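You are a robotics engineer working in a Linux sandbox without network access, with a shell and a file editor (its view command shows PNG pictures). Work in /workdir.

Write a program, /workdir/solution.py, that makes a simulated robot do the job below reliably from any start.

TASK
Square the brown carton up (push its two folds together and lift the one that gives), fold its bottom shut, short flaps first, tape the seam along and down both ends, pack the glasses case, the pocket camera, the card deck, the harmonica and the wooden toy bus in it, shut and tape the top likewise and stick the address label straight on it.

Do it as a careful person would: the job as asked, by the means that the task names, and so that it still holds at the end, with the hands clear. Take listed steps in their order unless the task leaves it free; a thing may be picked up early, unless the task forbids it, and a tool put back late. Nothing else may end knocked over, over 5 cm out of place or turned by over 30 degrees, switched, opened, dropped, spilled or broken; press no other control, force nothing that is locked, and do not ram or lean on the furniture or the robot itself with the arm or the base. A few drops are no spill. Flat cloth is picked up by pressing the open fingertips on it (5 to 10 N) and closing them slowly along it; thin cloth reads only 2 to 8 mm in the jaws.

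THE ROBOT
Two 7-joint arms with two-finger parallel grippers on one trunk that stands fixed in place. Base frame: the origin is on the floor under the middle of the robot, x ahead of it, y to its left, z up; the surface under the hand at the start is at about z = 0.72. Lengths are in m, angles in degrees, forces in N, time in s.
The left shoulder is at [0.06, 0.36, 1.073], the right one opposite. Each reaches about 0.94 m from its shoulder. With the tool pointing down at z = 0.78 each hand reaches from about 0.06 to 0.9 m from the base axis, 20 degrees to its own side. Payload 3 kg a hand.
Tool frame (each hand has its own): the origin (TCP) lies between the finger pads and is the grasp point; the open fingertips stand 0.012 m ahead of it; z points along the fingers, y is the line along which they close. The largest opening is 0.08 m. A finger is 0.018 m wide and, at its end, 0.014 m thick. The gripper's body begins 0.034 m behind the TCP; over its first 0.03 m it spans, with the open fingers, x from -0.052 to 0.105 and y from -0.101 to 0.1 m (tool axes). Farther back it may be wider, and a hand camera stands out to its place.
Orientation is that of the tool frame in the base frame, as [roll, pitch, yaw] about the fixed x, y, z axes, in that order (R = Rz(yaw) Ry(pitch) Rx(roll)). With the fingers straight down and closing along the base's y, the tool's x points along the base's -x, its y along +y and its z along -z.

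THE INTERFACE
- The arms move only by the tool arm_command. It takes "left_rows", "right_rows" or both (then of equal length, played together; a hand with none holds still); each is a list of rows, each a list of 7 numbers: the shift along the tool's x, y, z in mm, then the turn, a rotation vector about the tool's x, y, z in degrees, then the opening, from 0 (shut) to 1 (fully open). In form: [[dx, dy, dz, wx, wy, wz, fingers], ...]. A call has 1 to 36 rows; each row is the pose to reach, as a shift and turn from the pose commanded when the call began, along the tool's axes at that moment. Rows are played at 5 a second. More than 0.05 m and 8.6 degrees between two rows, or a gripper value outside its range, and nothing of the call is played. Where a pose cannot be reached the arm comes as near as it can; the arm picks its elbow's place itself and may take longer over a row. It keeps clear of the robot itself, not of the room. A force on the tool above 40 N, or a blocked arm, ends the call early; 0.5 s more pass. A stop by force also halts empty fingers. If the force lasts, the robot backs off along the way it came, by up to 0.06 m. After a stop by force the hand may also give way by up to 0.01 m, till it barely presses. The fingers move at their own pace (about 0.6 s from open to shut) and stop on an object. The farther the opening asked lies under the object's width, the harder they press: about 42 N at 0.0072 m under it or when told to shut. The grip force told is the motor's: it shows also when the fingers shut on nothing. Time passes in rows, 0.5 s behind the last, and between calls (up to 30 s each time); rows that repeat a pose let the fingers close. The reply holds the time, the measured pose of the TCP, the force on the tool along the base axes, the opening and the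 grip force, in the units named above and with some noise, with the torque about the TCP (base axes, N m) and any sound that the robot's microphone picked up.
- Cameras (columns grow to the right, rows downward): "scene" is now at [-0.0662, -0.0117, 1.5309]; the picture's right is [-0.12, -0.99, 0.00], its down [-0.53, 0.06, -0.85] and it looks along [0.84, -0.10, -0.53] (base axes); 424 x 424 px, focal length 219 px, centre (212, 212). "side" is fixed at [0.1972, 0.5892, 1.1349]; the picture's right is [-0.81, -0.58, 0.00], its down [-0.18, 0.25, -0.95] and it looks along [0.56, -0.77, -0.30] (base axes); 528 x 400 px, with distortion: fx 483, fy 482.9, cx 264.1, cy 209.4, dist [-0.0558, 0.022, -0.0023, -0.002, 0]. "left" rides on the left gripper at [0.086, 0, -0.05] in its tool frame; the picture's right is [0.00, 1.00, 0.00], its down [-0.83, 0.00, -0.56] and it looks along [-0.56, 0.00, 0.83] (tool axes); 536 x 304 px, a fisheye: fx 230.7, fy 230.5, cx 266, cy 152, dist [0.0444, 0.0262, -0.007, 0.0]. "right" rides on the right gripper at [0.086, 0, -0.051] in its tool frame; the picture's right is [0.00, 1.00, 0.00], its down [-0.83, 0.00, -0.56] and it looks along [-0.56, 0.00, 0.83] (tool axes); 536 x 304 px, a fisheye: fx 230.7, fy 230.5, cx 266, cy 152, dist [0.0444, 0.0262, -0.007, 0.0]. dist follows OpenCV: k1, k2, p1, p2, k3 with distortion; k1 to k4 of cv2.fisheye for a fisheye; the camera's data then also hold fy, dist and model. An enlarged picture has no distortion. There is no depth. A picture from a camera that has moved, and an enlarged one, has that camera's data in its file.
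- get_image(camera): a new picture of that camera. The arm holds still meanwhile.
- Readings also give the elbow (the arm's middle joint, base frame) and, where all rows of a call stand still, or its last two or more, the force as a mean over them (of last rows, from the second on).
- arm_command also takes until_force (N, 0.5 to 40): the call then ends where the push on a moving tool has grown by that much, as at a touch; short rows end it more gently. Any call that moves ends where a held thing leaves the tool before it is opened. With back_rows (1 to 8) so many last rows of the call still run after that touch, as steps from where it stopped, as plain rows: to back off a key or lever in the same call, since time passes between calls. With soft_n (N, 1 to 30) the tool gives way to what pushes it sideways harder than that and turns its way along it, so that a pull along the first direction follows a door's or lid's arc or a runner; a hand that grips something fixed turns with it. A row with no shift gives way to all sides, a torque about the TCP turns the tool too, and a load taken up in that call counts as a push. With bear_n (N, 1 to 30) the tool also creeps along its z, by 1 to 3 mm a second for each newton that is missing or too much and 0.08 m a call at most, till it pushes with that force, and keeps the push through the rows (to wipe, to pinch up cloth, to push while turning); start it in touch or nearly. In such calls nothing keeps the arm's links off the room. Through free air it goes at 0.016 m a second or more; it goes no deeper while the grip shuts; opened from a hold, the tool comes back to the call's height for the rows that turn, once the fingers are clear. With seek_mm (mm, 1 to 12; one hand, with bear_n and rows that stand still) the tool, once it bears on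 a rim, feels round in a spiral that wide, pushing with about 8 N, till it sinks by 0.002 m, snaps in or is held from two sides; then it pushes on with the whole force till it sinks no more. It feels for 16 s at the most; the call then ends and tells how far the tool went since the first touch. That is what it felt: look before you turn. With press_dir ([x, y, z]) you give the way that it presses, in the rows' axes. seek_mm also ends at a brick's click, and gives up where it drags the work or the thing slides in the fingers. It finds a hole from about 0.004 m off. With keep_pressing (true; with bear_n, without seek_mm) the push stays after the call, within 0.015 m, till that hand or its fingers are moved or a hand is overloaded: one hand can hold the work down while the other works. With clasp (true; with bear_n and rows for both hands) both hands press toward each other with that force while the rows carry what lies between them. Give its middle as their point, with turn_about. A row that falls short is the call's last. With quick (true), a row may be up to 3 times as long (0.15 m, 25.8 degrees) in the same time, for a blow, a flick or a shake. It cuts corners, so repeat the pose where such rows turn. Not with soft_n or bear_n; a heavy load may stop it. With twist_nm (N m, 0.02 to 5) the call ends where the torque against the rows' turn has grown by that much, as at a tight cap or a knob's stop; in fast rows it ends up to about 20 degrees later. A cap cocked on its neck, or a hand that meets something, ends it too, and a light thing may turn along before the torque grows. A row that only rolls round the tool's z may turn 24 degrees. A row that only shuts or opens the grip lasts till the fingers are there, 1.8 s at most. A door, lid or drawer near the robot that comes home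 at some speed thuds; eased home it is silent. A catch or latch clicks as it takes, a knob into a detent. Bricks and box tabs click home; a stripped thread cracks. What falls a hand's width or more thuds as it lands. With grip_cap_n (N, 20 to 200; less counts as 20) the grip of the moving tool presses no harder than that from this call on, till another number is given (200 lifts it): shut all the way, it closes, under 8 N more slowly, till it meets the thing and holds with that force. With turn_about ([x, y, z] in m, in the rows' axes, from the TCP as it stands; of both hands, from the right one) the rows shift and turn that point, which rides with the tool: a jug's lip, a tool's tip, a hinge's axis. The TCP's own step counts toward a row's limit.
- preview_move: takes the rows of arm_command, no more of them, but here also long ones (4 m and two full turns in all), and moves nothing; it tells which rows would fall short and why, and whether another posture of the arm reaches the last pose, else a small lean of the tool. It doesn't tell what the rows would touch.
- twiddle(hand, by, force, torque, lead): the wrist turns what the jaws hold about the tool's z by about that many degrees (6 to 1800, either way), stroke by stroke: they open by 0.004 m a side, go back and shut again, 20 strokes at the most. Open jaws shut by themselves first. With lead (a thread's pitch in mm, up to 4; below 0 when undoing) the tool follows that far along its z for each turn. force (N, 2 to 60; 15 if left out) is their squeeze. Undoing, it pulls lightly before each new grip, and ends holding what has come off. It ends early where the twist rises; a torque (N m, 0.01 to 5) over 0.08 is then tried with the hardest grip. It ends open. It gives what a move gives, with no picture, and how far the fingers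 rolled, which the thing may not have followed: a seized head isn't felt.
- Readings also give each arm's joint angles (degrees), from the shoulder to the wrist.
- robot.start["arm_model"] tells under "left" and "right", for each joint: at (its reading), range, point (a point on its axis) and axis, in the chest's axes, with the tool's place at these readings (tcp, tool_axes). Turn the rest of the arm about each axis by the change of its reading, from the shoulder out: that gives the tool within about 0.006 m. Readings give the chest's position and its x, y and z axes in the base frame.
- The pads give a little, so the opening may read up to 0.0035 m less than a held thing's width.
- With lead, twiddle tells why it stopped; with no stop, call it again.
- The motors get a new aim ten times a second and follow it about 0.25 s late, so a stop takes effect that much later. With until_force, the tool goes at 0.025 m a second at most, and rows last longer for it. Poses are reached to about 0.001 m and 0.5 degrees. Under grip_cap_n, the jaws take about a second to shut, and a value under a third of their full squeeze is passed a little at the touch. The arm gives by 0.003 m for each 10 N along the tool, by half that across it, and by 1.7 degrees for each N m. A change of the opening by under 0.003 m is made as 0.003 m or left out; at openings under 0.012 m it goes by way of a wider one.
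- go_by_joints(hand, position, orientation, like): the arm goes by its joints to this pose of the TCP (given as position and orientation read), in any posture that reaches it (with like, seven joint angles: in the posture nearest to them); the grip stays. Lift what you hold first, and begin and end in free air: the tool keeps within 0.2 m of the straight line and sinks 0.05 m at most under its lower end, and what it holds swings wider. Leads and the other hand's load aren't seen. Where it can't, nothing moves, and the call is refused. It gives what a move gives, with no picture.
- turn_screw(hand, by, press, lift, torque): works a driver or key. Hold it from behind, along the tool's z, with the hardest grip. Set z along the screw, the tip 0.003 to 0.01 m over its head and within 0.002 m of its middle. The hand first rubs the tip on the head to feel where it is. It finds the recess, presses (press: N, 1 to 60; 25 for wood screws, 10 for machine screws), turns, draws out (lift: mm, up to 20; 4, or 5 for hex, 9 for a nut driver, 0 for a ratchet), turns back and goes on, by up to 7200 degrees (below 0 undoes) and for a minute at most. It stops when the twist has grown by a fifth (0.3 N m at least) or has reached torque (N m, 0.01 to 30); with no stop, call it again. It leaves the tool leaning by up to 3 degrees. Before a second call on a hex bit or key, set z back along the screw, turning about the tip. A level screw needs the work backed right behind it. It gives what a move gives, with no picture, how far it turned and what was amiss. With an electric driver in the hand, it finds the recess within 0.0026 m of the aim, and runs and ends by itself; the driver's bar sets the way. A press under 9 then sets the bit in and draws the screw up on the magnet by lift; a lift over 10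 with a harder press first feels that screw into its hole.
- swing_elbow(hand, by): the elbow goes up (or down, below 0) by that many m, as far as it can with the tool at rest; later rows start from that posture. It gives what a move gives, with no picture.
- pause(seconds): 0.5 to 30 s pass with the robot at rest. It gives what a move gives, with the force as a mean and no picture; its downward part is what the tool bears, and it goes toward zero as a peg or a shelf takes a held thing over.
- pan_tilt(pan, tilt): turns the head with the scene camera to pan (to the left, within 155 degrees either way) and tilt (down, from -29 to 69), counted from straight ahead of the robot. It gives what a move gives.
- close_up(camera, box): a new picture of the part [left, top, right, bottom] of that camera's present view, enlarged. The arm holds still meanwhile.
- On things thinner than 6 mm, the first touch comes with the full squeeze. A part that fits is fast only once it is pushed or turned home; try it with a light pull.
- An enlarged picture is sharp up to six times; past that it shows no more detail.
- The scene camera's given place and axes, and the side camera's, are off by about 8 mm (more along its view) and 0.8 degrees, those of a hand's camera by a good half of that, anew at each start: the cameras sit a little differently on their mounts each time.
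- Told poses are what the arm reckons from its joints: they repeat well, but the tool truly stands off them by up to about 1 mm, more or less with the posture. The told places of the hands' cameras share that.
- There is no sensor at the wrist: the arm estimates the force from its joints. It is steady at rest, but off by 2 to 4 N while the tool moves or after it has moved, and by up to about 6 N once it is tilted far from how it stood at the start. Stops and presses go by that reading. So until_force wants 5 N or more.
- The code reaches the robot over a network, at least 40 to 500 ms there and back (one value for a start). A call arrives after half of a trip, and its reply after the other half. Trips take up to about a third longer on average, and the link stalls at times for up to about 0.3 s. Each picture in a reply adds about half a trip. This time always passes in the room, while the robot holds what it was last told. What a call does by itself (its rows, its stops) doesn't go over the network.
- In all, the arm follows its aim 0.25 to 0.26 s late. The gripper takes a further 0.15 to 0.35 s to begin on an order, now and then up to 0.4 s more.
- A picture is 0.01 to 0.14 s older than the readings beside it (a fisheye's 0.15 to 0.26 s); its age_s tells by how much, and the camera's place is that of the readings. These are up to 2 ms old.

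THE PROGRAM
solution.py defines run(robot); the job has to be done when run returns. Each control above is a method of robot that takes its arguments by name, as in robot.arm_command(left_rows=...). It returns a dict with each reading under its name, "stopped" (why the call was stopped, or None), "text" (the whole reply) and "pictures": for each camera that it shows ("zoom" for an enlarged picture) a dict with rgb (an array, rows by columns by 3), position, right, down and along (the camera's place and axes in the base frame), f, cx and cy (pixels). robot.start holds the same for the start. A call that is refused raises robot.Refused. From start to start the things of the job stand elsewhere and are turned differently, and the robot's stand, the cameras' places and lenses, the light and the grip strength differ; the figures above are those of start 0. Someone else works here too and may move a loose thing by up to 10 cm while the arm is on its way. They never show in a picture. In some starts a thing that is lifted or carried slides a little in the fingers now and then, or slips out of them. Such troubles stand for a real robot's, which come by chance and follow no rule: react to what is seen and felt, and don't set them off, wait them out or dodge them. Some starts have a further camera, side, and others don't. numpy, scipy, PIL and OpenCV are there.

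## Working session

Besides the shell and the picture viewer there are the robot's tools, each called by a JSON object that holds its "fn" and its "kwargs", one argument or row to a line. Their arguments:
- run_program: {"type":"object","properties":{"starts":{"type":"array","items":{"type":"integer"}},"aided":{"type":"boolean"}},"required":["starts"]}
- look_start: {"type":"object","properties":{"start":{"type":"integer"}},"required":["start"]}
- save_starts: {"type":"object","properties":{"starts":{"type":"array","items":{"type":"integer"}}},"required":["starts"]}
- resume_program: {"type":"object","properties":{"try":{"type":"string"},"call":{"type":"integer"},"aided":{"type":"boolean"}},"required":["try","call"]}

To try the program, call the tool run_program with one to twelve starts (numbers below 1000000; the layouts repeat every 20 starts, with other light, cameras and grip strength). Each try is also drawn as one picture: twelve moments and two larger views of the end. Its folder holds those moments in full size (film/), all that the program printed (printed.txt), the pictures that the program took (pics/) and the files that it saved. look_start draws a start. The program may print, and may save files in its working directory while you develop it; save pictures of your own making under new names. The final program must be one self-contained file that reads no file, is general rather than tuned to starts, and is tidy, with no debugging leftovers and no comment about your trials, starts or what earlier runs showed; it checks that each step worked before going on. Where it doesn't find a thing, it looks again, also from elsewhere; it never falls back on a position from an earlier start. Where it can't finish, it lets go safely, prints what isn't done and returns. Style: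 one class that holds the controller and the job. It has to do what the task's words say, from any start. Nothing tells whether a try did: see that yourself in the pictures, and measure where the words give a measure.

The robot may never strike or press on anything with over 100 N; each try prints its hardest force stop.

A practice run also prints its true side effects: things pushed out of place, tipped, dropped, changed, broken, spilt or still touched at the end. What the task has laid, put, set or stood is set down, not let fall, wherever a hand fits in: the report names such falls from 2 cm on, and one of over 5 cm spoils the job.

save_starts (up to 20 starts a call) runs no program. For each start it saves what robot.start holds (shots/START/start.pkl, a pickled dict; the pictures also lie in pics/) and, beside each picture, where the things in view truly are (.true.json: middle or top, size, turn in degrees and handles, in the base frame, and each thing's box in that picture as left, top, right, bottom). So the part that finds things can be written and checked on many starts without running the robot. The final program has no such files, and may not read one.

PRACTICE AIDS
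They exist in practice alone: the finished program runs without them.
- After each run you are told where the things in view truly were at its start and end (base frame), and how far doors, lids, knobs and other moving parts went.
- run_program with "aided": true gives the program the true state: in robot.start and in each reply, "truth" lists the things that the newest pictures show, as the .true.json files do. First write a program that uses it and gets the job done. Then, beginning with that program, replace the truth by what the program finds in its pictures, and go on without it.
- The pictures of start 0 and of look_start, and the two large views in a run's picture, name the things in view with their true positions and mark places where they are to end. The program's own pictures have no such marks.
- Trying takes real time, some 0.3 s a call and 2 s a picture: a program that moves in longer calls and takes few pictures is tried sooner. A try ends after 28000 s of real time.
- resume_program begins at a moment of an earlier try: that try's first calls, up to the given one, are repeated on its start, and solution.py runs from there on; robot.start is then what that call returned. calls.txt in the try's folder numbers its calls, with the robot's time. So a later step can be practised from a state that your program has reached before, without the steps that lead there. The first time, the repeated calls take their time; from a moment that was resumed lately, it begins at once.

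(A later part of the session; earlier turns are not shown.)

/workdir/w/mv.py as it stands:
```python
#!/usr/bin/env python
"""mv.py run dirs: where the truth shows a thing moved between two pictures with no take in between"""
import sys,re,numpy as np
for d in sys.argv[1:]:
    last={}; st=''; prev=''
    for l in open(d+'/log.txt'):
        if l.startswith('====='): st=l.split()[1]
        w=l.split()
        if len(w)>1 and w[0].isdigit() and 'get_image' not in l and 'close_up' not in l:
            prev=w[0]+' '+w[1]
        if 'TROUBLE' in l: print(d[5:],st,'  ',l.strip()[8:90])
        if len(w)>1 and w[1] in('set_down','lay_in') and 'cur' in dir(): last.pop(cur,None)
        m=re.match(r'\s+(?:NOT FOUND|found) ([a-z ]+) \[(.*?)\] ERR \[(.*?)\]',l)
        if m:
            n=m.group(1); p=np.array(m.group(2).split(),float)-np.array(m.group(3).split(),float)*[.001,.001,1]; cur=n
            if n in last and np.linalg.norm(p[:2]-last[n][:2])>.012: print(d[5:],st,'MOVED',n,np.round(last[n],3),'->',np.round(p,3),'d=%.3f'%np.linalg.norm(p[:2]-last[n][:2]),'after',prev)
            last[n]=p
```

{"fn": "run_program", "kwargs": {
  "starts": [40,41,42,43,45,47,51,54,57,59,58,44],
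  "aided": true
}}

```text
start 40: the program ran to its end; ended at 1244 s after 557 calls; force stops 0; side effects: none; picture: runs/086_start40/film.png
truly, at the start (base frame, m): brown carton middle [0.716, -0.115, 0.731], turned -91.0 degrees; glasses case middle [0.886, 0.11, 0.746], turned -91.0 degrees; brown carton inside top [0.671, -0.114, 0.812], turned -91.0 degrees; pocket camera middle [0.788, 0.188, 0.743], turned -91.0 degrees; card deck middle [0.785, 0.067, 0.738], turned -91.0 degrees; harmonica middle [0.676, 0.116, 0.739], turned -91.0 degrees; wooden toy bus middle [0.697, -0.47, 0.746], turned -91.0 degrees; address label middle [0.826, -0.483, 0.804], turned -91.0 degrees; brown carton back bottom flap middle [0.62, -0.273, 0.74], turned to 0.0 degrees (shut 90.0, open 0.0); brown carton left bottom flap middle [0.629, -0.083, 0.737], turned to 0.0 degrees (shut 90.0, open 0.0); brown carton back wall middle [0.712, -0.275, 0.74], turned to 178.0 degrees (shut 90.0, open 0.0); brown carton front bottom flap middle [0.624, -0.113, 0.731], turned to 0.0 degrees (shut 90.0, open 0.0); brown carton left wall middle [0.716, -0.085, 0.737], turned to 2.0 degrees (shut 90.0, open 0.0); green work board middle [0.743, -0.216, 0.724], turned -91.0 degrees; brown carton back top flap middle [0.803, -0.278, 0.74], turned to 0.0 degrees (shut 90.0, open 0.0)
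truly, at the end (base frame, m): brown carton middle [0.661, -0.264, 0.781], turned 158.0 degrees; glasses case middle [0.693, -0.187, 0.749], turned 68.0 degrees; brown carton inside top [0.692, -0.188, 0.737], turned 158.0 degrees; pocket camera middle [0.618, -0.155, 0.75], turned 66.0 degrees; card deck middle [0.769, -0.217, 0.746], turned -113.0 degrees; harmonica middle [0.69, -0.186, 0.81], turned 66.0 degrees; wooden toy bus middle [0.693, -0.188, 0.783], turned 68.0 degrees; address label middle [0.676, -0.138, 0.834], turned -113.0 degrees; red tape gun middle [0.732, -0.611, 0.758], turned -3.0 degrees; top bedroom chest drawer middle [0.15, -0.771, 1.037], slid to 0.0 (shut 0.0, open 0.313)
truly, parts that move: brown carton back bottom flap turns from 90 (shut) to 0 (open) degrees: 0 at the start, 0 to 90.3 on the way, 90 at the end; brown carton left bottom flap turns from 90 (shut) to 0 (open) degrees: 0 at the start, 0 to 144.2 on the way, 89.7 at the end; brown carton back wall turns from 90 (shut) to 0 (open) degrees: 178 at the start, 45.8 to 178 on the way, 89.4 at the end; brown carton front bottom flap turns from 90 (shut) to 0 (open) degrees: 0 at the start, -2.7 to 90.3 on the way, 90 at the end; brown carton left wall turns from 90 (shut) to 0 (open) degrees: 2 at the start, 2 to 100.8 on the way, 90.6 at the end; brown carton back top flap turns from 90 (shut) to 0 (open) degrees: 0 at the start, -70 to 90.3 on the way, 90.2 at the end; top bedroom chest drawer slides from 0 (shut) to 313 (open) mm: 0 at the start, 0 to 0 on the way, 0 at the end; brown carton right bottom flap turns from 90 (shut) to 0 (open) degrees: -0 at the start, -0 to 144.3 on the way, 89.7 at the end
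Trying again: no proper hold on the card deck
The carton is packed, taped and labelled.

start 41: the program ran to its end; ended at 1284 s after 655 calls; force stops 1, the hardest at 40 N; side effects: parcel label is still touched; picture: runs/086_start41/film.png
truly, at the start (base frame, m): brown carton middle [0.705, -0.11, 0.731], turned -90.0 degrees; glasses case middle [0.87, 0.12, 0.746], turned -90.0 degrees; brown carton inside top [0.66, -0.11, 0.812], turned -90.0 degrees; pocket camera middle [0.77, 0.195, 0.743], turned -90.0 degrees; card deck middle [0.77, 0.074, 0.738], turned -90.0 degrees; harmonica middle [0.66, 0.12, 0.739], turned -90.0 degrees; wooden toy bus middle [0.695, -0.465, 0.746], turned -90.0 degrees; address label middle [0.825, -0.475, 0.804], turned -90.0 degrees; brown carton back bottom flap middle [0.614, -0.27, 0.74], turned to 0.0 degrees (shut 90.0, open 0.0); brown carton left bottom flap middle [0.618, -0.08, 0.737], turned to 0.0 degrees (shut 90.0, open 0.0); brown carton back wall middle [0.705, -0.27, 0.74], turned to 178.0 degrees (shut 90.0, open 0.0); brown carton front bottom flap middle [0.614, -0.11, 0.731], turned to 0.0 degrees (shut 90.0, open 0.0); brown carton left wall middle [0.705, -0.08, 0.737], turned to 2.0 degrees (shut 90.0, open 0.0); brown carton back top flap middle [0.796, -0.27, 0.74], turned to 0.0 degrees (shut 90.0, open 0.0); red tape gun middle [0.728, -0.605, 0.758], turned 0.0 degrees; green work board middle [0.735, -0.21, 0.724], turned -90.0 degrees
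truly, at the end (base frame, m): brown carton middle [0.657, -0.262, 0.781], turned 156.0 degrees; glasses case middle [0.693, -0.187, 0.751], turned 67.0 degrees; brown carton inside top [0.69, -0.187, 0.737], turned 156.0 degrees; pocket camera middle [0.618, -0.152, 0.75], turned 64.0 degrees; card deck middle [0.767, -0.219, 0.746], turned 65.0 degrees; harmonica middle [0.688, -0.185, 0.812], turned 67.0 degrees; wooden toy bus middle [0.689, -0.188, 0.785], turned 67.0 degrees; address label middle [0.632, -0.348, 1.0], turned 0.0 degrees; brown carton front top flap middle [0.674, -0.225, 0.832], turned to 90.2 degrees (shut 90.0, open 0.0); brown carton back top flap middle [0.71, -0.151, 0.832], turned to 90.3 degrees (shut 90.0, open 0.0); brown carton right top flap middle [0.626, -0.16, 0.828], turned to 90.0 degrees (shut 90.0, open 0.0); brown carton left top flap middle [0.757, -0.216, 0.828], turned to 90.0 degrees (shut 90.0, open 0.0); brown carton back wall middle [0.726, -0.114, 0.781], turned to 88.9 degrees (shut 90.0, open 0.0); brown carton right wall middle [0.59, -0.142, 0.781], turned to 91.1 degrees (shut 90.0, open 0.0); brown carton left wall middle [0.794, -0.233, 0.781], turned to 91.1 degrees (shut 90.0, open 0.0); brown carton front bottom flap middle [0.674, -0.225, 0.731], turned to 90.0 degrees (shut 90.0, open 0.0)
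truly, parts that move: brown carton back bottom flap turns from 90 (shut) to 0 (open) degrees: 0 at the start, 0 to 90.3 on the way, 90 at the end; brown carton left bottom flap turns from 90 (shut) to 0 (open) degrees: 0 at the start, 0 to 145.7 on the way, 89.7 at the end; brown carton back wall turns from 90 (shut) to 0 (open) degrees: 178 at the start, 46 to 178 on the way, 88.9 at the end; brown carton front bottom flap turns from 90 (shut) to 0 (open) degrees: 0 at the start, -2.6 to 90.3 on the way, 90 at the end; brown carton left wall turns from 90 (shut) to 0 (open) degrees: 2 at the start, 2 to 99.1 on the way, 91.1 at the end; brown carton back top flap turns from 90 (shut) to 0 (open) degrees: 0 at the start, -70.1 to 90.3 on the way, 90.3 at the end; top bedroom chest drawer slides from 0 (shut) to 313 (open) mm: 0 at the start, 0 to 0 on the way, 0 at the end; brown carton right bottom flap turns from 90 (shut) to 0 (open) degrees: -0 at the start, -0 to 145 on the way, 89.7 at the end
Trying again: no proper hold on the harmonica
Trying again: stopped in row 4 (right hand): the force on the tool passed its limit at 40 N (the readings are from after the stop); the commanded pose is now the measured one
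Trying again: the label is not in sight
Trying again: the label is not in sight
Gave up (the label is not in sight). Not done: stick the label on; take the hands away.

start 42: the program ran to its end; ended at 1216 s after 519 calls; force stops 0; side effects: none; picture: runs/086_start42/film.png
truly, at the start (base frame, m): brown carton middle [0.711, -0.132, 0.731], turned -91.0 degrees; glasses case middle [0.881, 0.093, 0.746], turned -91.0 degrees; brown carton inside top [0.666, -0.131, 0.812], turned -91.0 degrees; pocket camera middle [0.783, 0.171, 0.743], turned -91.0 degrees; card deck middle [0.78, 0.05, 0.738], turned -91.0 degrees; harmonica middle [0.671, 0.099, 0.739], turned -91.0 degrees; wooden toy bus middle [0.692, -0.487, 0.746], turned -91.0 degrees; address label middle [0.821, -0.5, 0.804], turned -91.0 degrees; brown carton back bottom flap middle [0.615, -0.29, 0.74], turned to 0.0 degrees (shut 90.0, open 0.0); brown carton right bottom flap middle [0.619, -0.32, 0.734], turned to -0.0 degrees (shut 90.0, open 0.0); brown carton back wall middle [0.707, -0.292, 0.74], turned to 178.0 degrees (shut 90.0, open 0.0); brown carton left bottom flap middle [0.624, -0.1, 0.737], turned to 0.0 degrees (shut 90.0, open 0.0); brown carton left wall middle [0.711, -0.102, 0.737], turned to 2.0 degrees (shut 90.0, open 0.0); brown carton front bottom flap middle [0.619, -0.13, 0.731], turned to 0.0 degrees (shut 90.0, open 0.0); green work board middle [0.738, -0.233, 0.724], turned -91.0 degrees; brown carton back top flap middle [0.798, -0.294, 0.74], turned to 0.0 degrees (shut 90.0, open 0.0)
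truly, at the end (base frame, m): brown carton middle [0.661, -0.268, 0.781], turned 158.0 degrees; glasses case middle [0.689, -0.192, 0.749], turned 67.0 degrees; brown carton inside top [0.691, -0.192, 0.737], turned 158.0 degrees; pocket camera middle [0.616, -0.16, 0.75], turned 69.0 degrees; card deck middle [0.764, -0.22, 0.746], turned 69.0 degrees; harmonica middle [0.691, -0.192, 0.81], turned 67.0 degrees; wooden toy bus middle [0.693, -0.193, 0.783], turned 68.0 degrees; address label middle [0.672, -0.141, 0.834], turned -112.0 degrees; red tape gun middle [0.728, -0.628, 0.758], turned -2.0 degrees; top bedroom chest drawer middle [0.15, -0.771, 1.037], slid to 0.0 (shut 0.0, open 0.313)
truly, parts that move: brown carton back bottom flap turns from 90 (shut) to 0 (open) degrees: 0 at the start, 0 to 90.3 on the way, 90 at the end; brown carton right bottom flap turns from 90 (shut) to 0 (open) degrees: -0 at the start, -0 to 145 on the way, 89.7 at the end; brown carton back wall turns from 90 (shut) to 0 (open) degrees: 178 at the start, 45.5 to 178 on the way, 91.4 at the end; brown carton left bottom flap turns from 90 (shut) to 0 (open) degrees: 0 at the start, 0 to 144.3 on the way, 89.7 at the end; brown carton left wall turns from 90 (shut) to 0 (open) degrees: 2 at the start, 2 to 100.6 on the way, 88.6 at the end; brown carton front bottom flap turns from 90 (shut) to 0 (open) degrees: 0 at the start, -2.7 to 90.3 on the way, 90 at the end; brown carton back top flap turns from 90 (shut) to 0 (open) degrees: 0 at the start, -69.9 to 90.3 on the way, 90.2 at the end; top bedroom chest drawer slides from 0 (shut) to 313 (open) mm: 0 at the start, 0 to 0 on the way, 0 at the end
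The carton is packed, taped and labelled.

start 43: the program ran to its end; ended at 1168 s after 559 calls; force stops 0; side effects: none; picture: runs/086_start43/film.png
truly, at the start (base frame, m): brown carton middle [0.719, -0.141, 0.731], turned -92.0 degrees; glasses case middle [0.893, 0.082, 0.746], turned -92.0 degrees; brown carton inside top [0.675, -0.14, 0.812], turned -92.0 degrees; pocket camera middle [0.796, 0.161, 0.743], turned -92.0 degrees; card deck middle [0.791, 0.04, 0.738], turned -92.0 degrees; harmonica middle [0.683, 0.09, 0.739], turned -92.0 degrees; wooden toy bus middle [0.695, -0.496, 0.746], turned -92.0 degrees; address label middle [0.825, -0.511, 0.804], turned -92.0 degrees; brown carton back bottom flap middle [0.622, -0.298, 0.74], turned to 0.0 degrees (shut 90.0, open 0.0); brown carton right bottom flap middle [0.624, -0.328, 0.734], turned to -0.0 degrees (shut 90.0, open 0.0); brown carton back wall middle [0.713, -0.301, 0.74], turned to 178.0 degrees (shut 90.0, open 0.0); green work board middle [0.745, -0.243, 0.724], turned -92.0 degrees; brown carton front bottom flap middle [0.628, -0.138, 0.731], turned to 0.0 degrees (shut 90.0, open 0.0); brown carton back top flap middle [0.804, -0.305, 0.74], turned to 0.0 degrees (shut 90.0, open 0.0); brown carton left bottom flap middle [0.633, -0.108, 0.737], turned to 0.0 degrees (shut 90.0, open 0.0); brown carton left wall middle [0.72, -0.111, 0.737], turned to 2.0 degrees (shut 90.0, open 0.0)
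truly, at the end (base frame, m): brown carton middle [0.658, -0.268, 0.781], turned 157.0 degrees; glasses case middle [0.692, -0.192, 0.749], turned 67.0 degrees; brown carton inside top [0.689, -0.192, 0.737], turned 157.0 degrees; pocket camera middle [0.614, -0.159, 0.75], turned 67.0 degrees; card deck middle [0.763, -0.222, 0.746], turned 67.0 degrees; harmonica middle [0.691, -0.193, 0.81], turned 67.0 degrees; wooden toy bus middle [0.691, -0.193, 0.783], turned 67.0 degrees; address label middle [0.668, -0.14, 0.834], turned -111.0 degrees; red tape gun middle [0.727, -0.638, 0.758], turned -3.0 degrees; top bedroom chest drawer middle [0.15, -0.771, 1.037], slid to 0.0 (shut 0.0, open 0.313)
truly, parts that move: brown carton back bottom flap turns from 90 (shut) to 0 (open) degrees: 0 at the start, 0 to 90.3 on the way, 90 at the end; brown carton right bottom flap turns from 90 (shut) to 0 (open) degrees: -0 at the start, -0 to 144.4 on the way, 89.7 at the end; brown carton back wall turns from 90 (shut) to 0 (open) degrees: 178 at the start, 46.3 to 178 on the way, 90.3 at the end; brown carton front bottom flap turns from 90 (shut) to 0 (open) degrees: 0 at the start, -2.7 to 90.3 on the way, 90 at the end; brown carton back top flap turns from 90 (shut) to 0 (open) degrees: 0 at the start, -70.5 to 90.3 on the way, 90.2 at the end; brown carton left bottom flap turns from 90 (shut) to 0 (open) degrees: 0 at the start, 0 to 145.4 on the way, 89.7 at the end; brown carton left wall turns from 90 (shut) to 0 (open) degrees: 2 at the start, 2 to 98.6 on the way, 89.7 at the end; top bedroom chest drawer slides from 0 (shut) to 313 (open) mm: 0 at the start, 0 to 0 on the way, 0 at the end
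Trying again: stopped in row 6 (left hand): the force on the tool changed by as much as was asked; the commanded pose now lies on the row's line, as far along as the tool got
The carton is packed, taped and labelled.

start 45: the program ran to its end; ended at 1154 s after 525 calls; force stops 0; side effects: none; picture: runs/086_start45/film.png
truly, at the start (base frame, m): brown carton middle [0.701, -0.136, 0.731], turned -90.0 degrees; glasses case middle [0.864, 0.096, 0.746], turned -90.0 degrees; brown carton inside top [0.657, -0.136, 0.812], turned -90.0 degrees; pocket camera middle [0.764, 0.17, 0.743], turned -90.0 degrees; card deck middle [0.765, 0.049, 0.738], turned -90.0 degrees; harmonica middle [0.654, 0.094, 0.739], turned -90.0 degrees; wooden toy bus middle [0.694, -0.491, 0.746], turned -90.0 degrees; address label middle [0.824, -0.5, 0.804], turned -90.0 degrees; brown carton back bottom flap middle [0.611, -0.296, 0.74], turned to 0.0 degrees (shut 90.0, open 0.0); brown carton back wall middle [0.702, -0.296, 0.74], turned to 178.0 degrees (shut 90.0, open 0.0); small soap dish middle [0.785, 0.43, 0.732], turned -90.0 degrees; brown carton left bottom flap middle [0.613, -0.106, 0.737], turned to 0.0 degrees (shut 90.0, open 0.0); brown carton front bottom flap middle [0.61, -0.136, 0.731], turned to 0.0 degrees (shut 90.0, open 0.0); green work board middle [0.732, -0.236, 0.724], turned -90.0 degrees; brown carton left wall middle [0.701, -0.106, 0.737], turned to 2.0 degrees (shut 90.0, open 0.0); brown carton back top flap middle [0.794, -0.295, 0.74], turned to 0.0 degrees (shut 90.0, open 0.0)
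truly, at the end (base frame, m): brown carton middle [0.654, -0.259, 0.781], turned 158.0 degrees; glasses case middle [0.688, -0.182, 0.749], turned 69.0 degrees; brown carton inside top [0.684, -0.184, 0.737], turned 158.0 degrees; pocket camera middle [0.614, -0.15, 0.75], turned 66.0 degrees; card deck middle [0.761, -0.215, 0.746], turned -113.0 degrees; harmonica middle [0.686, -0.183, 0.81], turned 67.0 degrees; wooden toy bus middle [0.687, -0.181, 0.783], turned 68.0 degrees; address label middle [0.669, -0.133, 0.834], turned -112.0 degrees; red tape gun middle [0.736, -0.629, 0.758], turned -1.0 degrees; top bedroom chest drawer middle [0.15, -0.771, 1.037], slid to 0.0 (shut 0.0, open 0.313)
truly, parts that move: brown carton back bottom flap turns from 90 (shut) to 0 (open) degrees: 0 at the start, 0 to 90.3 on the way, 90 at the end; brown carton back wall turns from 90 (shut) to 0 (open) degrees: 178 at the start, 45.5 to 178 on the way, 88.8 at the end; brown carton left bottom flap turns from 90 (shut) to 0 (open) degrees: 0 at the start, 0 to 144.6 on the way, 89.7 at the end; brown carton front bottom flap turns from 90 (shut) to 0 (open) degrees: 0 at the start, -2.7 to 90.3 on the way, 90 at the end; brown carton left wall turns from 90 (shut) to 0 (open) degrees: 2 at the start, 2 to 100.5 on the way, 91.2 at the end; brown carton back top flap turns from 90 (shut) to 0 (open) degrees: 0 at the start, -70.6 to 90.3 on the way, 90.2 at the end; top bedroom chest drawer slides from 0 (shut) to 313 (open) mm: 0 at the start, 0 to 0 on the way, 0 at the end; brown carton left top flap turns from 90 (shut) to 0 (open) degrees: 0 at the start, 0 to 144.2 on the way, 90 at the end
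The carton is packed, taped and labelled.

start 47: the program ran to its end; ended at 1130 s after 520 calls; force stops 0; side effects: none; picture: runs/086_start47/film.png
truly, at the start (base frame, m): brown carton middle [0.705, -0.11, 0.731], turned -90.0 degrees; glasses case middle [0.87, 0.12, 0.746], turned -90.0 degrees; brown carton inside top [0.66, -0.11, 0.812], turned -90.0 degrees; pocket camera middle [0.77, 0.195, 0.743], turned -90.0 degrees; card deck middle [0.77, 0.074, 0.738], turned -90.0 degrees; harmonica middle [0.66, 0.12, 0.739], turned -90.0 degrees; wooden toy bus middle [0.695, -0.465, 0.746], turned -90.0 degrees; address label middle [0.825, -0.475, 0.804], turned -90.0 degrees; brown carton back bottom flap middle [0.614, -0.27, 0.74], turned to 0.0 degrees (shut 90.0, open 0.0); brown carton left bottom flap middle [0.618, -0.08, 0.737], turned to 0.0 degrees (shut 90.0, open 0.0); brown carton front bottom flap middle [0.614, -0.11, 0.731], turned to 0.0 degrees (shut 90.0, open 0.0); brown carton back wall middle [0.705, -0.27, 0.74], turned to 178.0 degrees (shut 90.0, open 0.0); brown carton left wall middle [0.705, -0.08, 0.737], turned to 2.0 degrees (shut 90.0, open 0.0); green work board middle [0.735, -0.21, 0.724], turned -90.0 degrees; brown carton back top flap middle [0.796, -0.27, 0.74], turned to 0.0 degrees (shut 90.0, open 0.0); brown carton left top flap middle [0.792, -0.08, 0.737], turned to 0.0 degrees (shut 90.0, open 0.0)
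truly, at the end (base frame, m): brown carton middle [0.658, -0.268, 0.781], turned 156.0 degrees; glasses case middle [0.692, -0.191, 0.749], turned 66.0 degrees; brown carton inside top [0.691, -0.193, 0.737], turned 156.0 degrees; pocket camera middle [0.618, -0.158, 0.75], turned -115.0 degrees; card deck middle [0.766, -0.226, 0.746], turned 66.0 degrees; harmonica middle [0.691, -0.192, 0.81], turned 66.0 degrees; wooden toy bus middle [0.692, -0.191, 0.783], turned 67.0 degrees; address label middle [0.674, -0.144, 0.834], turned -114.0 degrees; red tape gun middle [0.735, -0.604, 0.758], turned -1.0 degrees; top bedroom chest drawer middle [0.15, -0.771, 1.037], slid to 0.0 (shut 0.0, open 0.313)
truly, parts that move: brown carton back bottom flap turns from 90 (shut) to 0 (open) degrees: 0 at the start, 0 to 90.3 on the way, 90 at the end; brown carton left bottom flap turns from 90 (shut) to 0 (open) degrees: 0 at the start, 0 to 143.9 on the way, 89.7 at the end; brown carton front bottom flap turns from 90 (shut) to 0 (open) degrees: 0 at the start, -2.6 to 90.3 on the way, 90 at the end; brown carton back wall turns from 90 (shut) to 0 (open) degrees: 178 at the start, 46 to 178 on the way, 90.2 at the end; brown carton left wall turns from 90 (shut) to 0 (open) degrees: 2 at the start, 2 to 99.2 on the way, 89.8 at the end; brown carton back top flap turns from 90 (shut) to 0 (open) degrees: 0 at the start, -70.1 to 90.3 on the way, 90.2 at the end; brown carton left top flap turns from 90 (shut) to 0 (open) degrees: 0 at the start, 0 to 144 on the way, 90 at the end; top bedroom chest drawer slides from 0 (shut) to 313 (open) mm: 0 at the start, 0 to 0 on the way, 0 at the end
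The carton is packed, taped and labelled.

start 51: the program ran to its end; ended at 1102 s after 531 calls; force stops 0; side effects: none; picture: runs/086_start51/film.png
truly, at the start (base frame, m): brown carton middle [0.72, -0.096, 0.731], turned -92.0 degrees; glasses case middle [0.894, 0.127, 0.746], turned -92.0 degrees; brown carton inside top [0.675, -0.095, 0.812], turned -92.0 degrees; pocket camera middle [0.797, 0.206, 0.743], turned -92.0 degrees; card deck middle [0.792, 0.085, 0.738], turned -92.0 degrees; harmonica middle [0.684, 0.135, 0.739], turned -92.0 degrees; wooden toy bus middle [0.696, -0.451, 0.746], turned -92.0 degrees; address label middle [0.826, -0.466, 0.804], turned -92.0 degrees; brown carton back bottom flap middle [0.623, -0.253, 0.74], turned to 0.0 degrees (shut 90.0, open 0.0); brown carton back wall middle [0.714, -0.256, 0.74], turned to 178.0 degrees (shut 90.0, open 0.0); brown carton left bottom flap middle [0.634, -0.063, 0.737], turned to 0.0 degrees (shut 90.0, open 0.0); brown carton front bottom flap middle [0.629, -0.093, 0.731], turned to 0.0 degrees (shut 90.0, open 0.0); green work board middle [0.746, -0.198, 0.724], turned -92.0 degrees; brown carton left wall middle [0.721, -0.066, 0.737], turned to 2.0 degrees (shut 90.0, open 0.0); small soap dish middle [0.785, 0.43, 0.732], turned -90.0 degrees; brown carton back top flap middle [0.805, -0.26, 0.74], turned to 0.0 degrees (shut 90.0, open 0.0)
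truly, at the end (base frame, m): brown carton middle [0.655, -0.262, 0.781], turned 157.0 degrees; glasses case middle [0.689, -0.187, 0.749], turned 68.0 degrees; brown carton inside top [0.687, -0.186, 0.737], turned 157.0 degrees; pocket camera middle [0.616, -0.15, 0.75], turned 65.0 degrees; card deck middle [0.763, -0.219, 0.746], turned 66.0 degrees; harmonica middle [0.69, -0.187, 0.81], turned 67.0 degrees; address label middle [0.674, -0.137, 0.834], turned -112.0 degrees; red tape gun middle [0.73, -0.595, 0.758], turned -4.0 degrees; top bedroom chest drawer middle [0.15, -0.771, 1.037], slid to 0.0 (shut 0.0, open 0.313)
truly, parts that move: brown carton back bottom flap turns from 90 (shut) to 0 (open) degrees: 0 at the start, 0 to 90.3 on the way, 90 at the end; brown carton back wall turns from 90 (shut) to 0 (open) degrees: 178 at the start, 45.9 to 178 on the way, 88.8 at the end; brown carton left bottom flap turns from 90 (shut) to 0 (open) degrees: 0 at the start, 0 to 143.7 on the way, 89.7 at the end; brown carton front bottom flap turns from 90 (shut) to 0 (open) degrees: 0 at the start, -2.6 to 90.3 on the way, 90 at the end; brown carton left wall turns from 90 (shut) to 0 (open) degrees: 2 at the start, 2 to 98.3 on the way, 91.2 at the end; brown carton back top flap turns from 90 (shut) to 0 (open) degrees: 0 at the start, -69.4 to 90.3 on the way, 90.2 at the end; top bedroom chest drawer slides from 0 (shut) to 313 (open) mm: 0 at the start, 0 to 0 on the way, 0 at the end; brown carton left top flap turns from 90 (shut) to 0 (open) degrees: 0 at the start, 0 to 143.8 on the way, 90 at the end
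The carton is packed, taped and labelled.

start 54: the program ran to its end; ended at 1199 s after 578 calls; force stops 0; side effects: none; picture: runs/086_start54/film.png
truly, at the start (base frame, m): brown carton middle [0.717, -0.096, 0.731], turned -92.0 degrees; glasses case middle [0.889, 0.129, 0.746], turned -92.0 degrees; brown carton inside top [0.672, -0.094, 0.812], turned -92.0 degrees; pocket camera middle [0.791, 0.207, 0.743], turned -92.0 degrees; card deck middle [0.787, 0.086, 0.738], turned -92.0 degrees; harmonica middle [0.679, 0.136, 0.739], turned -92.0 degrees; wooden toy bus middle [0.696, -0.45, 0.746], turned -92.0 degrees; address label middle [0.825, -0.464, 0.804], turned -92.0 degrees; brown carton back bottom flap middle [0.621, -0.253, 0.74], turned to 0.0 degrees (shut 90.0, open 0.0); brown carton back wall middle [0.712, -0.255, 0.74], turned to 178.0 degrees (shut 90.0, open 0.0); brown carton front bottom flap middle [0.625, -0.093, 0.731], turned to 0.0 degrees (shut 90.0, open 0.0); brown carton left bottom flap middle [0.63, -0.063, 0.737], turned to 0.0 degrees (shut 90.0, open 0.0); green work board middle [0.744, -0.196, 0.724], turned -92.0 degrees
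truly, at the end (base frame, m): brown carton middle [0.657, -0.266, 0.781], turned 156.0 degrees; glasses case middle [0.693, -0.191, 0.749], turned 66.0 degrees; brown carton inside top [0.69, -0.191, 0.737], turned 156.0 degrees; pocket camera middle [0.62, -0.151, 0.75], turned 64.0 degrees; card deck middle [0.768, -0.22, 0.746], turned -115.0 degrees; harmonica middle [0.692, -0.19, 0.81], turned 66.0 degrees; wooden toy bus middle [0.692, -0.191, 0.783], turned 66.0 degrees; address label middle [0.679, -0.145, 0.834], turned -120.0 degrees; red tape gun middle [0.729, -0.591, 0.758], turned -4.0 degrees; top bedroom chest drawer middle [0.15, -0.771, 1.037], slid to 0.0 (shut 0.0, open 0.313)
truly, parts that move: brown carton back bottom flap turns from 90 (shut) to 0 (open) degrees: 0 at the start, 0 to 90.3 on the way, 90 at the end; brown carton back wall turns from 90 (shut) to 0 (open) degrees: 178 at the start, 45.4 to 178 on the way, 88.9 at the end; brown carton front bottom flap turns from 90 (shut) to 0 (open) degrees: 0 at the start, -2.6 to 90.3 on the way, 90 at the end; brown carton left bottom flap turns from 90 (shut) to 0 (open) degrees: 0 at the start, 0 to 144.5 on the way, 89.7 at the end; top bedroom chest drawer slides from 0 (shut) to 313 (open) mm: 0 at the start, 0 to 0 on the way, 0 at the end; brown carton right bottom flap turns from 90 (shut) to 0 (open) degrees: -0 at the start, -0 to 144.3 on the way, 89.7 at the end; brown carton left wall turns from 90 (shut) to 0 (open) degrees: 2 at the start, 2 to 100.4 on the way, 91.1 at the end; brown carton back top flap turns from 90 (shut) to 0 (open) degrees: 0 at the start, -70.5 to 90.3 on the way, 90.2 at the end
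Trying again: stopped in row 9 (right hand): the held thing left the tool; the commanded pose is now the measured one
The carton is packed, taped and labelled.

start 57: the program ran to its end; ended at 1134 s after 543 calls; force stops 0; side effects: none; picture: runs/086_start57/film.png
truly, at the start (base frame, m): brown carton middle [0.709, -0.138, 0.731], turned -90.0 degrees; glasses case middle [0.876, 0.09, 0.746], turned -90.0 degrees; brown carton inside top [0.665, -0.138, 0.812], turned -90.0 degrees; pocket camera middle [0.776, 0.166, 0.743], turned -90.0 degrees; card deck middle [0.776, 0.045, 0.738], turned -90.0 degrees; harmonica middle [0.666, 0.092, 0.739], turned -90.0 degrees; wooden toy bus middle [0.697, -0.493, 0.746], turned -90.0 degrees; address label middle [0.827, -0.504, 0.804], turned -90.0 degrees; brown carton right bottom flap middle [0.621, -0.328, 0.734], turned to -0.0 degrees (shut 90.0, open 0.0); brown carton back bottom flap middle [0.617, -0.298, 0.74], turned to 0.0 degrees (shut 90.0, open 0.0); brown carton back wall middle [0.708, -0.298, 0.74], turned to 178.0 degrees (shut 90.0, open 0.0); green work board middle [0.739, -0.239, 0.724], turned -90.0 degrees; brown carton back top flap middle [0.8, -0.299, 0.74], turned to 0.0 degrees (shut 90.0, open 0.0); brown carton front bottom flap middle [0.618, -0.138, 0.731], turned to 0.0 degrees (shut 90.0, open 0.0); brown carton left bottom flap middle [0.622, -0.108, 0.737], turned to 0.0 degrees (shut 90.0, open 0.0); label feeder middle [0.853, -0.504, 0.766], turned -90.0 degrees
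truly, at the end (base frame, m): brown carton middle [0.654, -0.262, 0.781], turned 156.0 degrees; glasses case middle [0.692, -0.187, 0.749], turned 66.0 degrees; brown carton inside top [0.688, -0.188, 0.737], turned 156.0 degrees; pocket camera middle [0.618, -0.152, 0.75], turned -117.0 degrees; card deck middle [0.765, -0.222, 0.746], turned 64.0 degrees; harmonica middle [0.687, -0.188, 0.81], turned 64.0 degrees; wooden toy bus middle [0.687, -0.188, 0.783], turned 65.0 degrees; address label middle [0.676, -0.138, 0.834], turned -114.0 degrees; red tape gun middle [0.737, -0.64, 0.758], turned -8.0 degrees; top bedroom chest drawer middle [0.15, -0.771, 1.037], slid to 0.0 (shut 0.0, open 0.313)
truly, parts that move: brown carton right bottom flap turns from 90 (shut) to 0 (open) degrees: -0 at the start, -0 to 145.6 on the way, 89.7 at the end; brown carton back bottom flap turns from 90 (shut) to 0 (open) degrees: 0 at the start, 0 to 90.3 on the way, 90 at the end; brown carton back wall turns from 90 (shut) to 0 (open) degrees: 178 at the start, 45.6 to 178 on the way, 88.3 at the end; brown carton back top flap turns from 90 (shut) to 0 (open) degrees: 0 at the start, -69.7 to 90.3 on the way, 90.2 at the end; brown carton front bottom flap turns from 90 (shut) to 0 (open) degrees: 0 at the start, -2.7 to 90.3 on the way, 90 at the end; brown carton left bottom flap turns from 90 (shut) to 0 (open) degrees: 0 at the start, 0 to 143.4 on the way, 89.7 at the end; top bedroom chest drawer slides from 0 (shut) to 313 (open) mm: 0 at the start, 0 to 0 on the way, 0 at the end; brown carton left wall turns from 90 (shut) to 0 (open) degrees: 2 at the start, 2 to 100.3 on the way, 91.7 at the end
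The carton is packed, taped and labelled.

start 59: the program ran to its end; ended at 1236 s after 536 calls; force stops 0; side effects: none; picture: runs/086_start59/film.png
truly, at the start (base frame, m): brown carton middle [0.718, -0.102, 0.731], turned -92.0 degrees; glasses case middle [0.891, 0.122, 0.746], turned -92.0 degrees; brown carton inside top [0.673, -0.1, 0.812], turned -92.0 degrees; pocket camera middle [0.794, 0.201, 0.743], turned -92.0 degrees; card deck middle [0.789, 0.08, 0.738], turned -92.0 degrees; harmonica middle [0.681, 0.13, 0.739], turned -92.0 degrees; wooden toy bus middle [0.695, -0.456, 0.746], turned -92.0 degrees; address label middle [0.825, -0.471, 0.804], turned -92.0 degrees; brown carton back bottom flap middle [0.621, -0.258, 0.74], turned to 0.0 degrees (shut 90.0, open 0.0); brown carton right bottom flap middle [0.624, -0.288, 0.734], turned to -0.0 degrees (shut 90.0, open 0.0); brown carton left bottom flap middle [0.631, -0.068, 0.737], turned to 0.0 degrees (shut 90.0, open 0.0); brown carton back wall middle [0.712, -0.262, 0.74], turned to 178.0 degrees (shut 90.0, open 0.0); brown carton front bottom flap middle [0.627, -0.098, 0.731], turned to 0.0 degrees (shut 90.0, open 0.0); brown carton left wall middle [0.719, -0.072, 0.737], turned to 2.0 degrees (shut 90.0, open 0.0); green work board middle [0.744, -0.203, 0.724], turned -92.0 degrees; brown carton left top flap middle [0.806, -0.075, 0.737], turned to 0.0 degrees (shut 90.0, open 0.0)
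truly, at the end (base frame, m): brown carton middle [0.66, -0.257, 0.781], turned 156.0 degrees; glasses case middle [0.695, -0.185, 0.749], turned 66.0 degrees; brown carton inside top [0.694, -0.183, 0.737], turned 156.0 degrees; pocket camera middle [0.622, -0.148, 0.75], turned 64.0 degrees; card deck middle [0.769, -0.219, 0.746], turned 64.0 degrees; harmonica middle [0.694, -0.184, 0.81], turned 65.0 degrees; wooden toy bus middle [0.692, -0.182, 0.783], turned 67.0 degrees; address label middle [0.681, -0.132, 0.834], turned -113.0 degrees; red tape gun middle [0.729, -0.599, 0.758], turned -3.0 degrees; top bedroom chest drawer middle [0.15, -0.771, 1.037], slid to 0.0 (shut 0.0, open 0.313)
truly, parts that move: brown carton back bottom flap turns from 90 (shut) to 0 (open) degrees: 0 at the start, 0 to 90.3 on the way, 90 at the end; brown carton right bottom flap turns from 90 (shut) to 0 (open) degrees: -0 at the start, -0 to 144.8 on the way, 89.7 at the end; brown carton left bottom flap turns from 90 (shut) to 0 (open) degrees: 0 at the start, 0 to 144.3 on the way, 89.7 at the end; brown carton back wall turns from 90 (shut) to 0 (open) degrees: 178 at the start, 45.4 to 178 on the way, 88.9 at the end; brown carton front bottom flap turns from 90 (shut) to 0 (open) degrees: 0 at the start, -2.6 to 90.3 on the way, 90 at the end; brown carton left wall turns from 90 (shut) to 0 (open) degrees: 2 at the start, 2 to 99.9 on the way, 91.1 at the end; brown carton left top flap turns from 90 (shut) to 0 (open) degrees: 0 at the start, 0 to 145.4 on the way, 89.9 at the end; top bedroom chest drawer slides from 0 (shut) to 313 (open) mm: 0 at the start, 0 to 0 on the way, 0 at the end
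The carton is packed, taped and labelled.

start 58: the program ran to its end; ended at 1293 s after 533 calls; force stops 0; side effects: none; picture: runs/086_start58/film.png
truly, at the start (base frame, m): glasses case middle [0.879, 0.127, 0.746], turned -91.0 degrees; brown carton inside top [0.666, -0.101, 0.812], turned -91.0 degrees; pocket camera middle [0.78, 0.203, 0.743], turned -91.0 degrees; card deck middle [0.778, 0.082, 0.738], turned -91.0 degrees; harmonica middle [0.669, 0.129, 0.739], turned -91.0 degrees; wooden toy bus middle [0.696, -0.456, 0.746], turned -91.0 degrees; address label middle [0.826, -0.468, 0.804], turned -91.0 degrees; brown carton right bottom flap middle [0.621, -0.29, 0.734], turned to -0.0 degrees (shut 90.0, open 0.0); brown carton back bottom flap middle [0.617, -0.26, 0.74], turned to 0.0 degrees (shut 90.0, open 0.0); brown carton back wall middle [0.709, -0.261, 0.74], turned to 178.0 degrees (shut 90.0, open 0.0); red tape gun middle [0.728, -0.596, 0.758], turned -1.0 degrees; brown carton back top flap middle [0.8, -0.262, 0.74], turned to 0.0 degrees (shut 90.0, open 0.0); green work board middle [0.74, -0.202, 0.724], turned -91.0 degrees; label feeder middle [0.852, -0.468, 0.766], turned -91.0 degrees; brown carton front bottom flap middle [0.619, -0.1, 0.731], turned to 0.0 degrees (shut 90.0, open 0.0); brown carton left bottom flap middle [0.624, -0.07, 0.737], turned to 0.0 degrees (shut 90.0, open 0.0)
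truly, at the end (base frame, m): brown carton middle [0.659, -0.266, 0.781], turned 157.0 degrees; glasses case middle [0.694, -0.189, 0.749], turned 68.0 degrees; brown carton inside top [0.691, -0.19, 0.737], turned 157.0 degrees; pocket camera middle [0.623, -0.15, 0.75], turned 65.0 degrees; card deck middle [0.768, -0.221, 0.746], turned -114.0 degrees; harmonica middle [0.693, -0.191, 0.81], turned 67.0 degrees; wooden toy bus middle [0.694, -0.19, 0.783], turned 68.0 degrees; address label middle [0.679, -0.141, 0.834], turned -114.0 degrees; red tape gun middle [0.733, -0.594, 0.758], turned -2.0 degrees; top bedroom chest drawer middle [0.15, -0.771, 1.037], slid to 0.0 (shut 0.0, open 0.313)
truly, parts that move: brown carton right bottom flap turns from 90 (shut) to 0 (open) degrees: -0 at the start, -0 to 144 on the way, 89.7 at the end; brown carton back bottom flap turns from 90 (shut) to 0 (open) degrees: 0 at the start, 0 to 90.3 on the way, 90 at the end; brown carton back wall turns from 90 (shut) to 0 (open) degrees: 178 at the start, 45.7 to 178 on the way, 88.9 at the end; brown carton back top flap turns from 90 (shut) to 0 (open) degrees: 0 at the start, -70.5 to 90.3 on the way, 90.2 at the end; brown carton front bottom flap turns from 90 (shut) to 0 (open) degrees: 0 at the start, -2.7 to 90.3 on the way, 90 at the end; brown carton left bottom flap turns from 90 (shut) to 0 (open) degrees: 0 at the start, 0 to 144.2 on the way, 89.7 at the end; top bedroom chest drawer slides from 0 (shut) to 313 (open) mm: 0 at the start, 0 to 0 on the way, 0 at the end; brown carton left wall turns from 90 (shut) to 0 (open) degrees: 2 at the start, 2 to 100.7 on the way, 91.1 at the end
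The carton is packed, taped and labelled.

start 44: the program ran to its end; ended at 1211 s after 586 calls; force stops 0; side effects: none; picture: runs/086_start44/film.png
truly, at the start (base frame, m): brown carton middle [0.714, -0.11, 0.731], turned -91.0 degrees; glasses case middle [0.884, 0.117, 0.746], turned -91.0 degrees; brown carton inside top [0.67, -0.11, 0.812], turned -91.0 degrees; pocket camera middle [0.785, 0.193, 0.743], turned -91.0 degrees; card deck middle [0.783, 0.072, 0.738], turned -91.0 degrees; harmonica middle [0.674, 0.12, 0.739], turned -91.0 degrees; wooden toy bus middle [0.698, -0.465, 0.746], turned -91.0 degrees; address label middle [0.828, -0.478, 0.804], turned -91.0 degrees; brown carton back bottom flap middle [0.62, -0.269, 0.74], turned to 0.0 degrees (shut 90.0, open 0.0); brown carton back wall middle [0.711, -0.27, 0.74], turned to 178.0 degrees (shut 90.0, open 0.0); green work board middle [0.743, -0.211, 0.724], turned -91.0 degrees; brown carton front bottom flap middle [0.623, -0.109, 0.731], turned to 0.0 degrees (shut 90.0, open 0.0); brown carton back top flap middle [0.803, -0.272, 0.74], turned to 0.0 degrees (shut 90.0, open 0.0); brown carton left bottom flap middle [0.628, -0.079, 0.737], turned to 0.0 degrees (shut 90.0, open 0.0); brown carton left wall middle [0.715, -0.08, 0.737], turned to 2.0 degrees (shut 90.0, open 0.0); brown carton front top flap middle [0.806, -0.112, 0.731], turned to 0.0 degrees (shut 90.0, open 0.0)
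truly, at the end (base frame, m): brown carton middle [0.659, -0.268, 0.781], turned 155.0 degrees; glasses case middle [0.696, -0.195, 0.749], turned 65.0 degrees; brown carton inside top [0.694, -0.194, 0.737], turned 155.0 degrees; pocket camera middle [0.623, -0.153, 0.75], turned 63.0 degrees; card deck middle [0.765, -0.229, 0.746], turned 65.0 degrees; harmonica middle [0.694, -0.198, 0.81], turned 63.0 degrees; wooden toy bus middle [0.693, -0.196, 0.783], turned 64.0 degrees; address label middle [0.679, -0.143, 0.834], turned -116.0 degrees; red tape gun middle [0.737, -0.608, 0.758], turned -3.0 degrees; top bedroom chest drawer middle [0.15, -0.771, 1.037], slid to 0.0 (shut 0.0, open 0.313)
truly, parts that move: brown carton back bottom flap turns from 90 (shut) to 0 (open) degrees: 0 at the start, 0 to 90.3 on the way, 90 at the end; brown carton back wall turns from 90 (shut) to 0 (open) degrees: 178 at the start, 45.7 to 178 on the way, 90.3 at the end; brown carton front bottom flap turns from 90 (shut) to 0 (open) degrees: 0 at the start, -2.6 to 90.3 on the way, 90 at the end; brown carton back top flap turns from 90 (shut) to 0 (open) degrees: 0 at the start, -69.8 to 90.3 on the way, 90.3 at the end; brown carton left bottom flap turns from 90 (shut) to 0 (open) degrees: 0 at the start, 0 to 144.1 on the way, 89.7 at the end; brown carton left wall turns from 90 (shut) to 0 (open) degrees: 2 at the start, 2 to 98 on the way, 89.7 at the end; brown carton front top flap turns from 90 (shut) to 0 (open) degrees: 0 at the start, -70.7 to 90.3 on the way, 90.2 at the end; top bedroom chest drawer slides from 0 (shut) to 313 (open) mm: 0 at the start, 0 to 0 on the way, 0 at the end
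Trying again: stopped in row 4 (right hand): the held thing left the tool; the commanded pose is now the measured one
The carton is packed, taped and labelled.
```

```bash
cd /workdir; sed -n '/===== 19/,$p' runs/086_start41/log.txt | cut -c1-260 | head -40; python w/mv.py runs/086_*
```

```text
===== 19 stick the label on calls 521
522 peel_label t=1103 |l p[0.5398 0.2799 1.0991] F[ 1. -0. -1.] g0.0801 q27,-12,-17,127,-3,64,-17
523 approach t=1105 |r p[ 0.7967 -0.4723  0.9999] F[0. 0. 0.] g0.0801 q0,46,-12,59,3,79,-54
524 approach:wait t=1106 |l p[0.5398 0.2802 1.0995] F[ 2. -0. -1.] g0.0801 |r p[ 0.7968 -0.4738  0.9999] F[ 1.  0. -0.] g0.0801
525 get_image right
   found label [ 0.8267 -0.4724  0.0368] ERR [1.7 2.6 0. ] 
   found tape gun [ 0.6879 -0.6179 -0.4297] ERR [3.2 2.3 0.6] 
526 approach t=1110 |r p[ 0.7572 -0.4941  0.9215] F[1. 0. 2.] g0.0399 q-21,30,11,113,12,5,-115
527 approach:wait t=1111 |l p[0.5397 0.28   1.0997] F[ 2. -1. -1.] g0.0801 |r p[ 0.7573 -0.4942  0.9214] F[ 1. -0.  2.] g0.0399
528 get_image right
   found label [ 0.8252 -0.4719  0.187 ] ERR [0.2 3.1 0.2] 
   found label [ 0.8254 -0.4723  0.124 ] ERR [0.4 2.7 0.1] 
529 peel_label t=1112 |r p[ 0.7766 -0.4946  0.852 ] F[ 1. -1.  1.] g0.0399 q-20,41,11,106,10,0,-114
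530 peel_label t=1115 |r p[ 0.7767 -0.4941  0.8075] F[ 1. -1.  2.] g0.0399 q-20,47,11,104,9,-2,-114
531 peel_label t=1116 |r p[ 0.7887 -0.494   0.807 ] F[ 0. -2.  1.] g0.0399 q-19,48,11,101,9,-1,-114
532 peel_label t=1119 |r p[ 0.7944 -0.4936  0.8355] F[ 0. -1. -1.] g0.0129 q-17,45,9,101,13,1,-116
533 peel_label t=1120 |r p[ 0.7896 -0.4943  0.8327] F[ 1. -0.  0.] g0.0012 q-18,45,10,102,13,0,-116 ## stopped in row 4 (right hand): the force on the tool passed its limit at 40 N (the readings are from after the stop); the commanded pose is now the measured 
   TROUBLE 19 RuntimeError('stopped in row 4 (right hand): the force on the tool passed its limit at 40 N (the readings are from after the stop); the commanded pose is now the measured one')
534 back_off:wait t=1121 |l p[0.5397 0.2801 1.0997] F[ 1. -0. -0.] g0.0801 |r p[ 0.7895 -0.4942  0.8328] F[ 1. -0.  0.] g0.0014
535 back_off t=1122 |l p[0.5397 0.2801 1.0997] F[ 1. -0. -0.] g0.0801 q27,-12,-17,127,-3,64,-17
536 back_off t=1124 |l p[0.5398 0.2799 1.1392] F[ 1. -1. -1.] g0.0801 q27,-13,-16,123,-3,70,-17
537 back_off t=1125 |l p[0.5398 0.2799 1.139 ] F[ 1. -1. -1.] g0.0801 q27,-13,-16,123,-3,70,-17
538 back_off:wait t=1126 |l p[0.5398 0.2799 1.139 ] F[ 1. -1. -1.] g0.0801 |r p[ 0.7895 -0.4942  0.8328] F[ 1. -0.  0.] g0.0014
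539 back_off t=1127 |r p[ 0.7895 -0.4943  0.8328] F[ 1. -0.  0.] g0.0112 q-18,45,10,102,13,0,-116
540 back_off t=1128 |r p[ 0.7681 -0.4941  0.8666] F[ 1.  0. -0.] g0.0112 q-20,38,11,109,13,1,-116
541 back_off t=1131 |r p[ 0.7681 -0.4937  0.9733] F[2. 0. 0.] g0.0112 q-19,25,9,110,11,11,-112
542 see_carton t=1133 |l p[ 0.6731 -0.0167  1.0134] F[ 0. -0. -1.] g0.0801 q34,33,-3,78,2,67,-59 |r p[ 0.6729 -0.3566  1.0129] F[ 2. -1. -0.] g0.0801 q-3,14,4,108,-1,57,-88
543 settle:wait t=1134 |l p[ 0.6735 -0.0172  1.014 ] F[-0. -0. -2.] g0.0801 |r p[ 0.673  -0.3566  1.0129] F[ 2. -1. -0.] g0.0801
544 get_image left
545 get_image right
546 close_up scene
   seen carton upright [  0.693  -0.187 -23.846  87.21   86.529  90.     89.303  90.   ] shares [0.63 0.63 0.63] ERR upright [ 1.4  1.3  0.2 -1.8 -3.8  0.  -0.9  0. ] 2.7s
   LABEL False [0.   0.   0.   0.   0.   0.   0.   0.   0.   0.59 0.   0.  ]
   truth label [0.624, -0.34, 0.961] yaw -40.0 tilt 89 [0.903, 1.019]
   truth brown carton [0.657, -0.262, 0.781] yaw 156.0 tilt 90 [0.731, 0.832]
547 peel_label t=1140 |l p[0.5396 0.2803 1.099 ] F[ 2. -2. -0.] g0.0801 q28,-12,-17,127,-4,64,-17
548 approach t=1142 |r p[ 0.7959 -0.4717  0.9994] F[ 0.  0. -1.] g0.0801 q-2,45,-7,60,0,78,-52
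549 approach:wait t=1143 |l p[0.5398 0.2802 1.0994] F[ 1. -0. -0.] g0.0801 |r p[ 0.7958 -0.4717  0.9994] F[ 0.  0. -1.] g0.0801
550 get_image right
   NOT FOUND label [ 0.8254 -0.4723  0.124 ] ERR [ 45.4 -39.3 -12.9] truth {'name': 'address label', 'centre': [0.78, -0.433, 0.945], 'size': [0.076, 0.114, 0.0], 'yaw': -77.0, 'tilt': 83, 'foot_top_z': [0.884, 1.006]}
086_start40 10    10 RuntimeError('no proper hold on the card deck')
086_start40 10 MOVED card deck [7.8500e-01 6.7000e-02 8.8954e+01] -> [ 7.4300e-01 -1.3000e-02  8.8961e+01] d=0.090 after 240 settle:wait
086_start41 14    14 RuntimeError('no proper hold on the harmonica')
086_start41 14 MOVED harmonica [ 0.66   0.12  90.028] -> [6.5500e-01 5.6000e-02 8.9974e+01] d=0.064 after 384 settle:wait
086_start41 19    19 RuntimeError('stopped in row 4 (right hand): the force on the tool passed its l
086_start41 19 MOVED label [ 0.825 -0.475  0.024] -> [ 0.78  -0.433 13.024] d=0.062 after 549 approach:wait
086_start41 19    19 RuntimeError('the label is not in sight')
086_start41 19    19 RuntimeError('the label is not in sight')
086_start41 19    19 RuntimeError(RuntimeError('the label is not in sight'))
086_start43 12    12 RuntimeError("stopped in row 6 (left hand): the force on the tool changed by as
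086_start44 10    10 RuntimeError('stopped in row 4 (right hand): the held thing left the tool; the 
086_start54 6 MOVED toy bus [ 0.696 -0.45  88.032] -> [ 0.609 -0.474 90.017] d=0.090 after 104 approach:wait
086_start54 10    10 RuntimeError('stopped in row 9 (right hand): the held thing left the tool; the 
```

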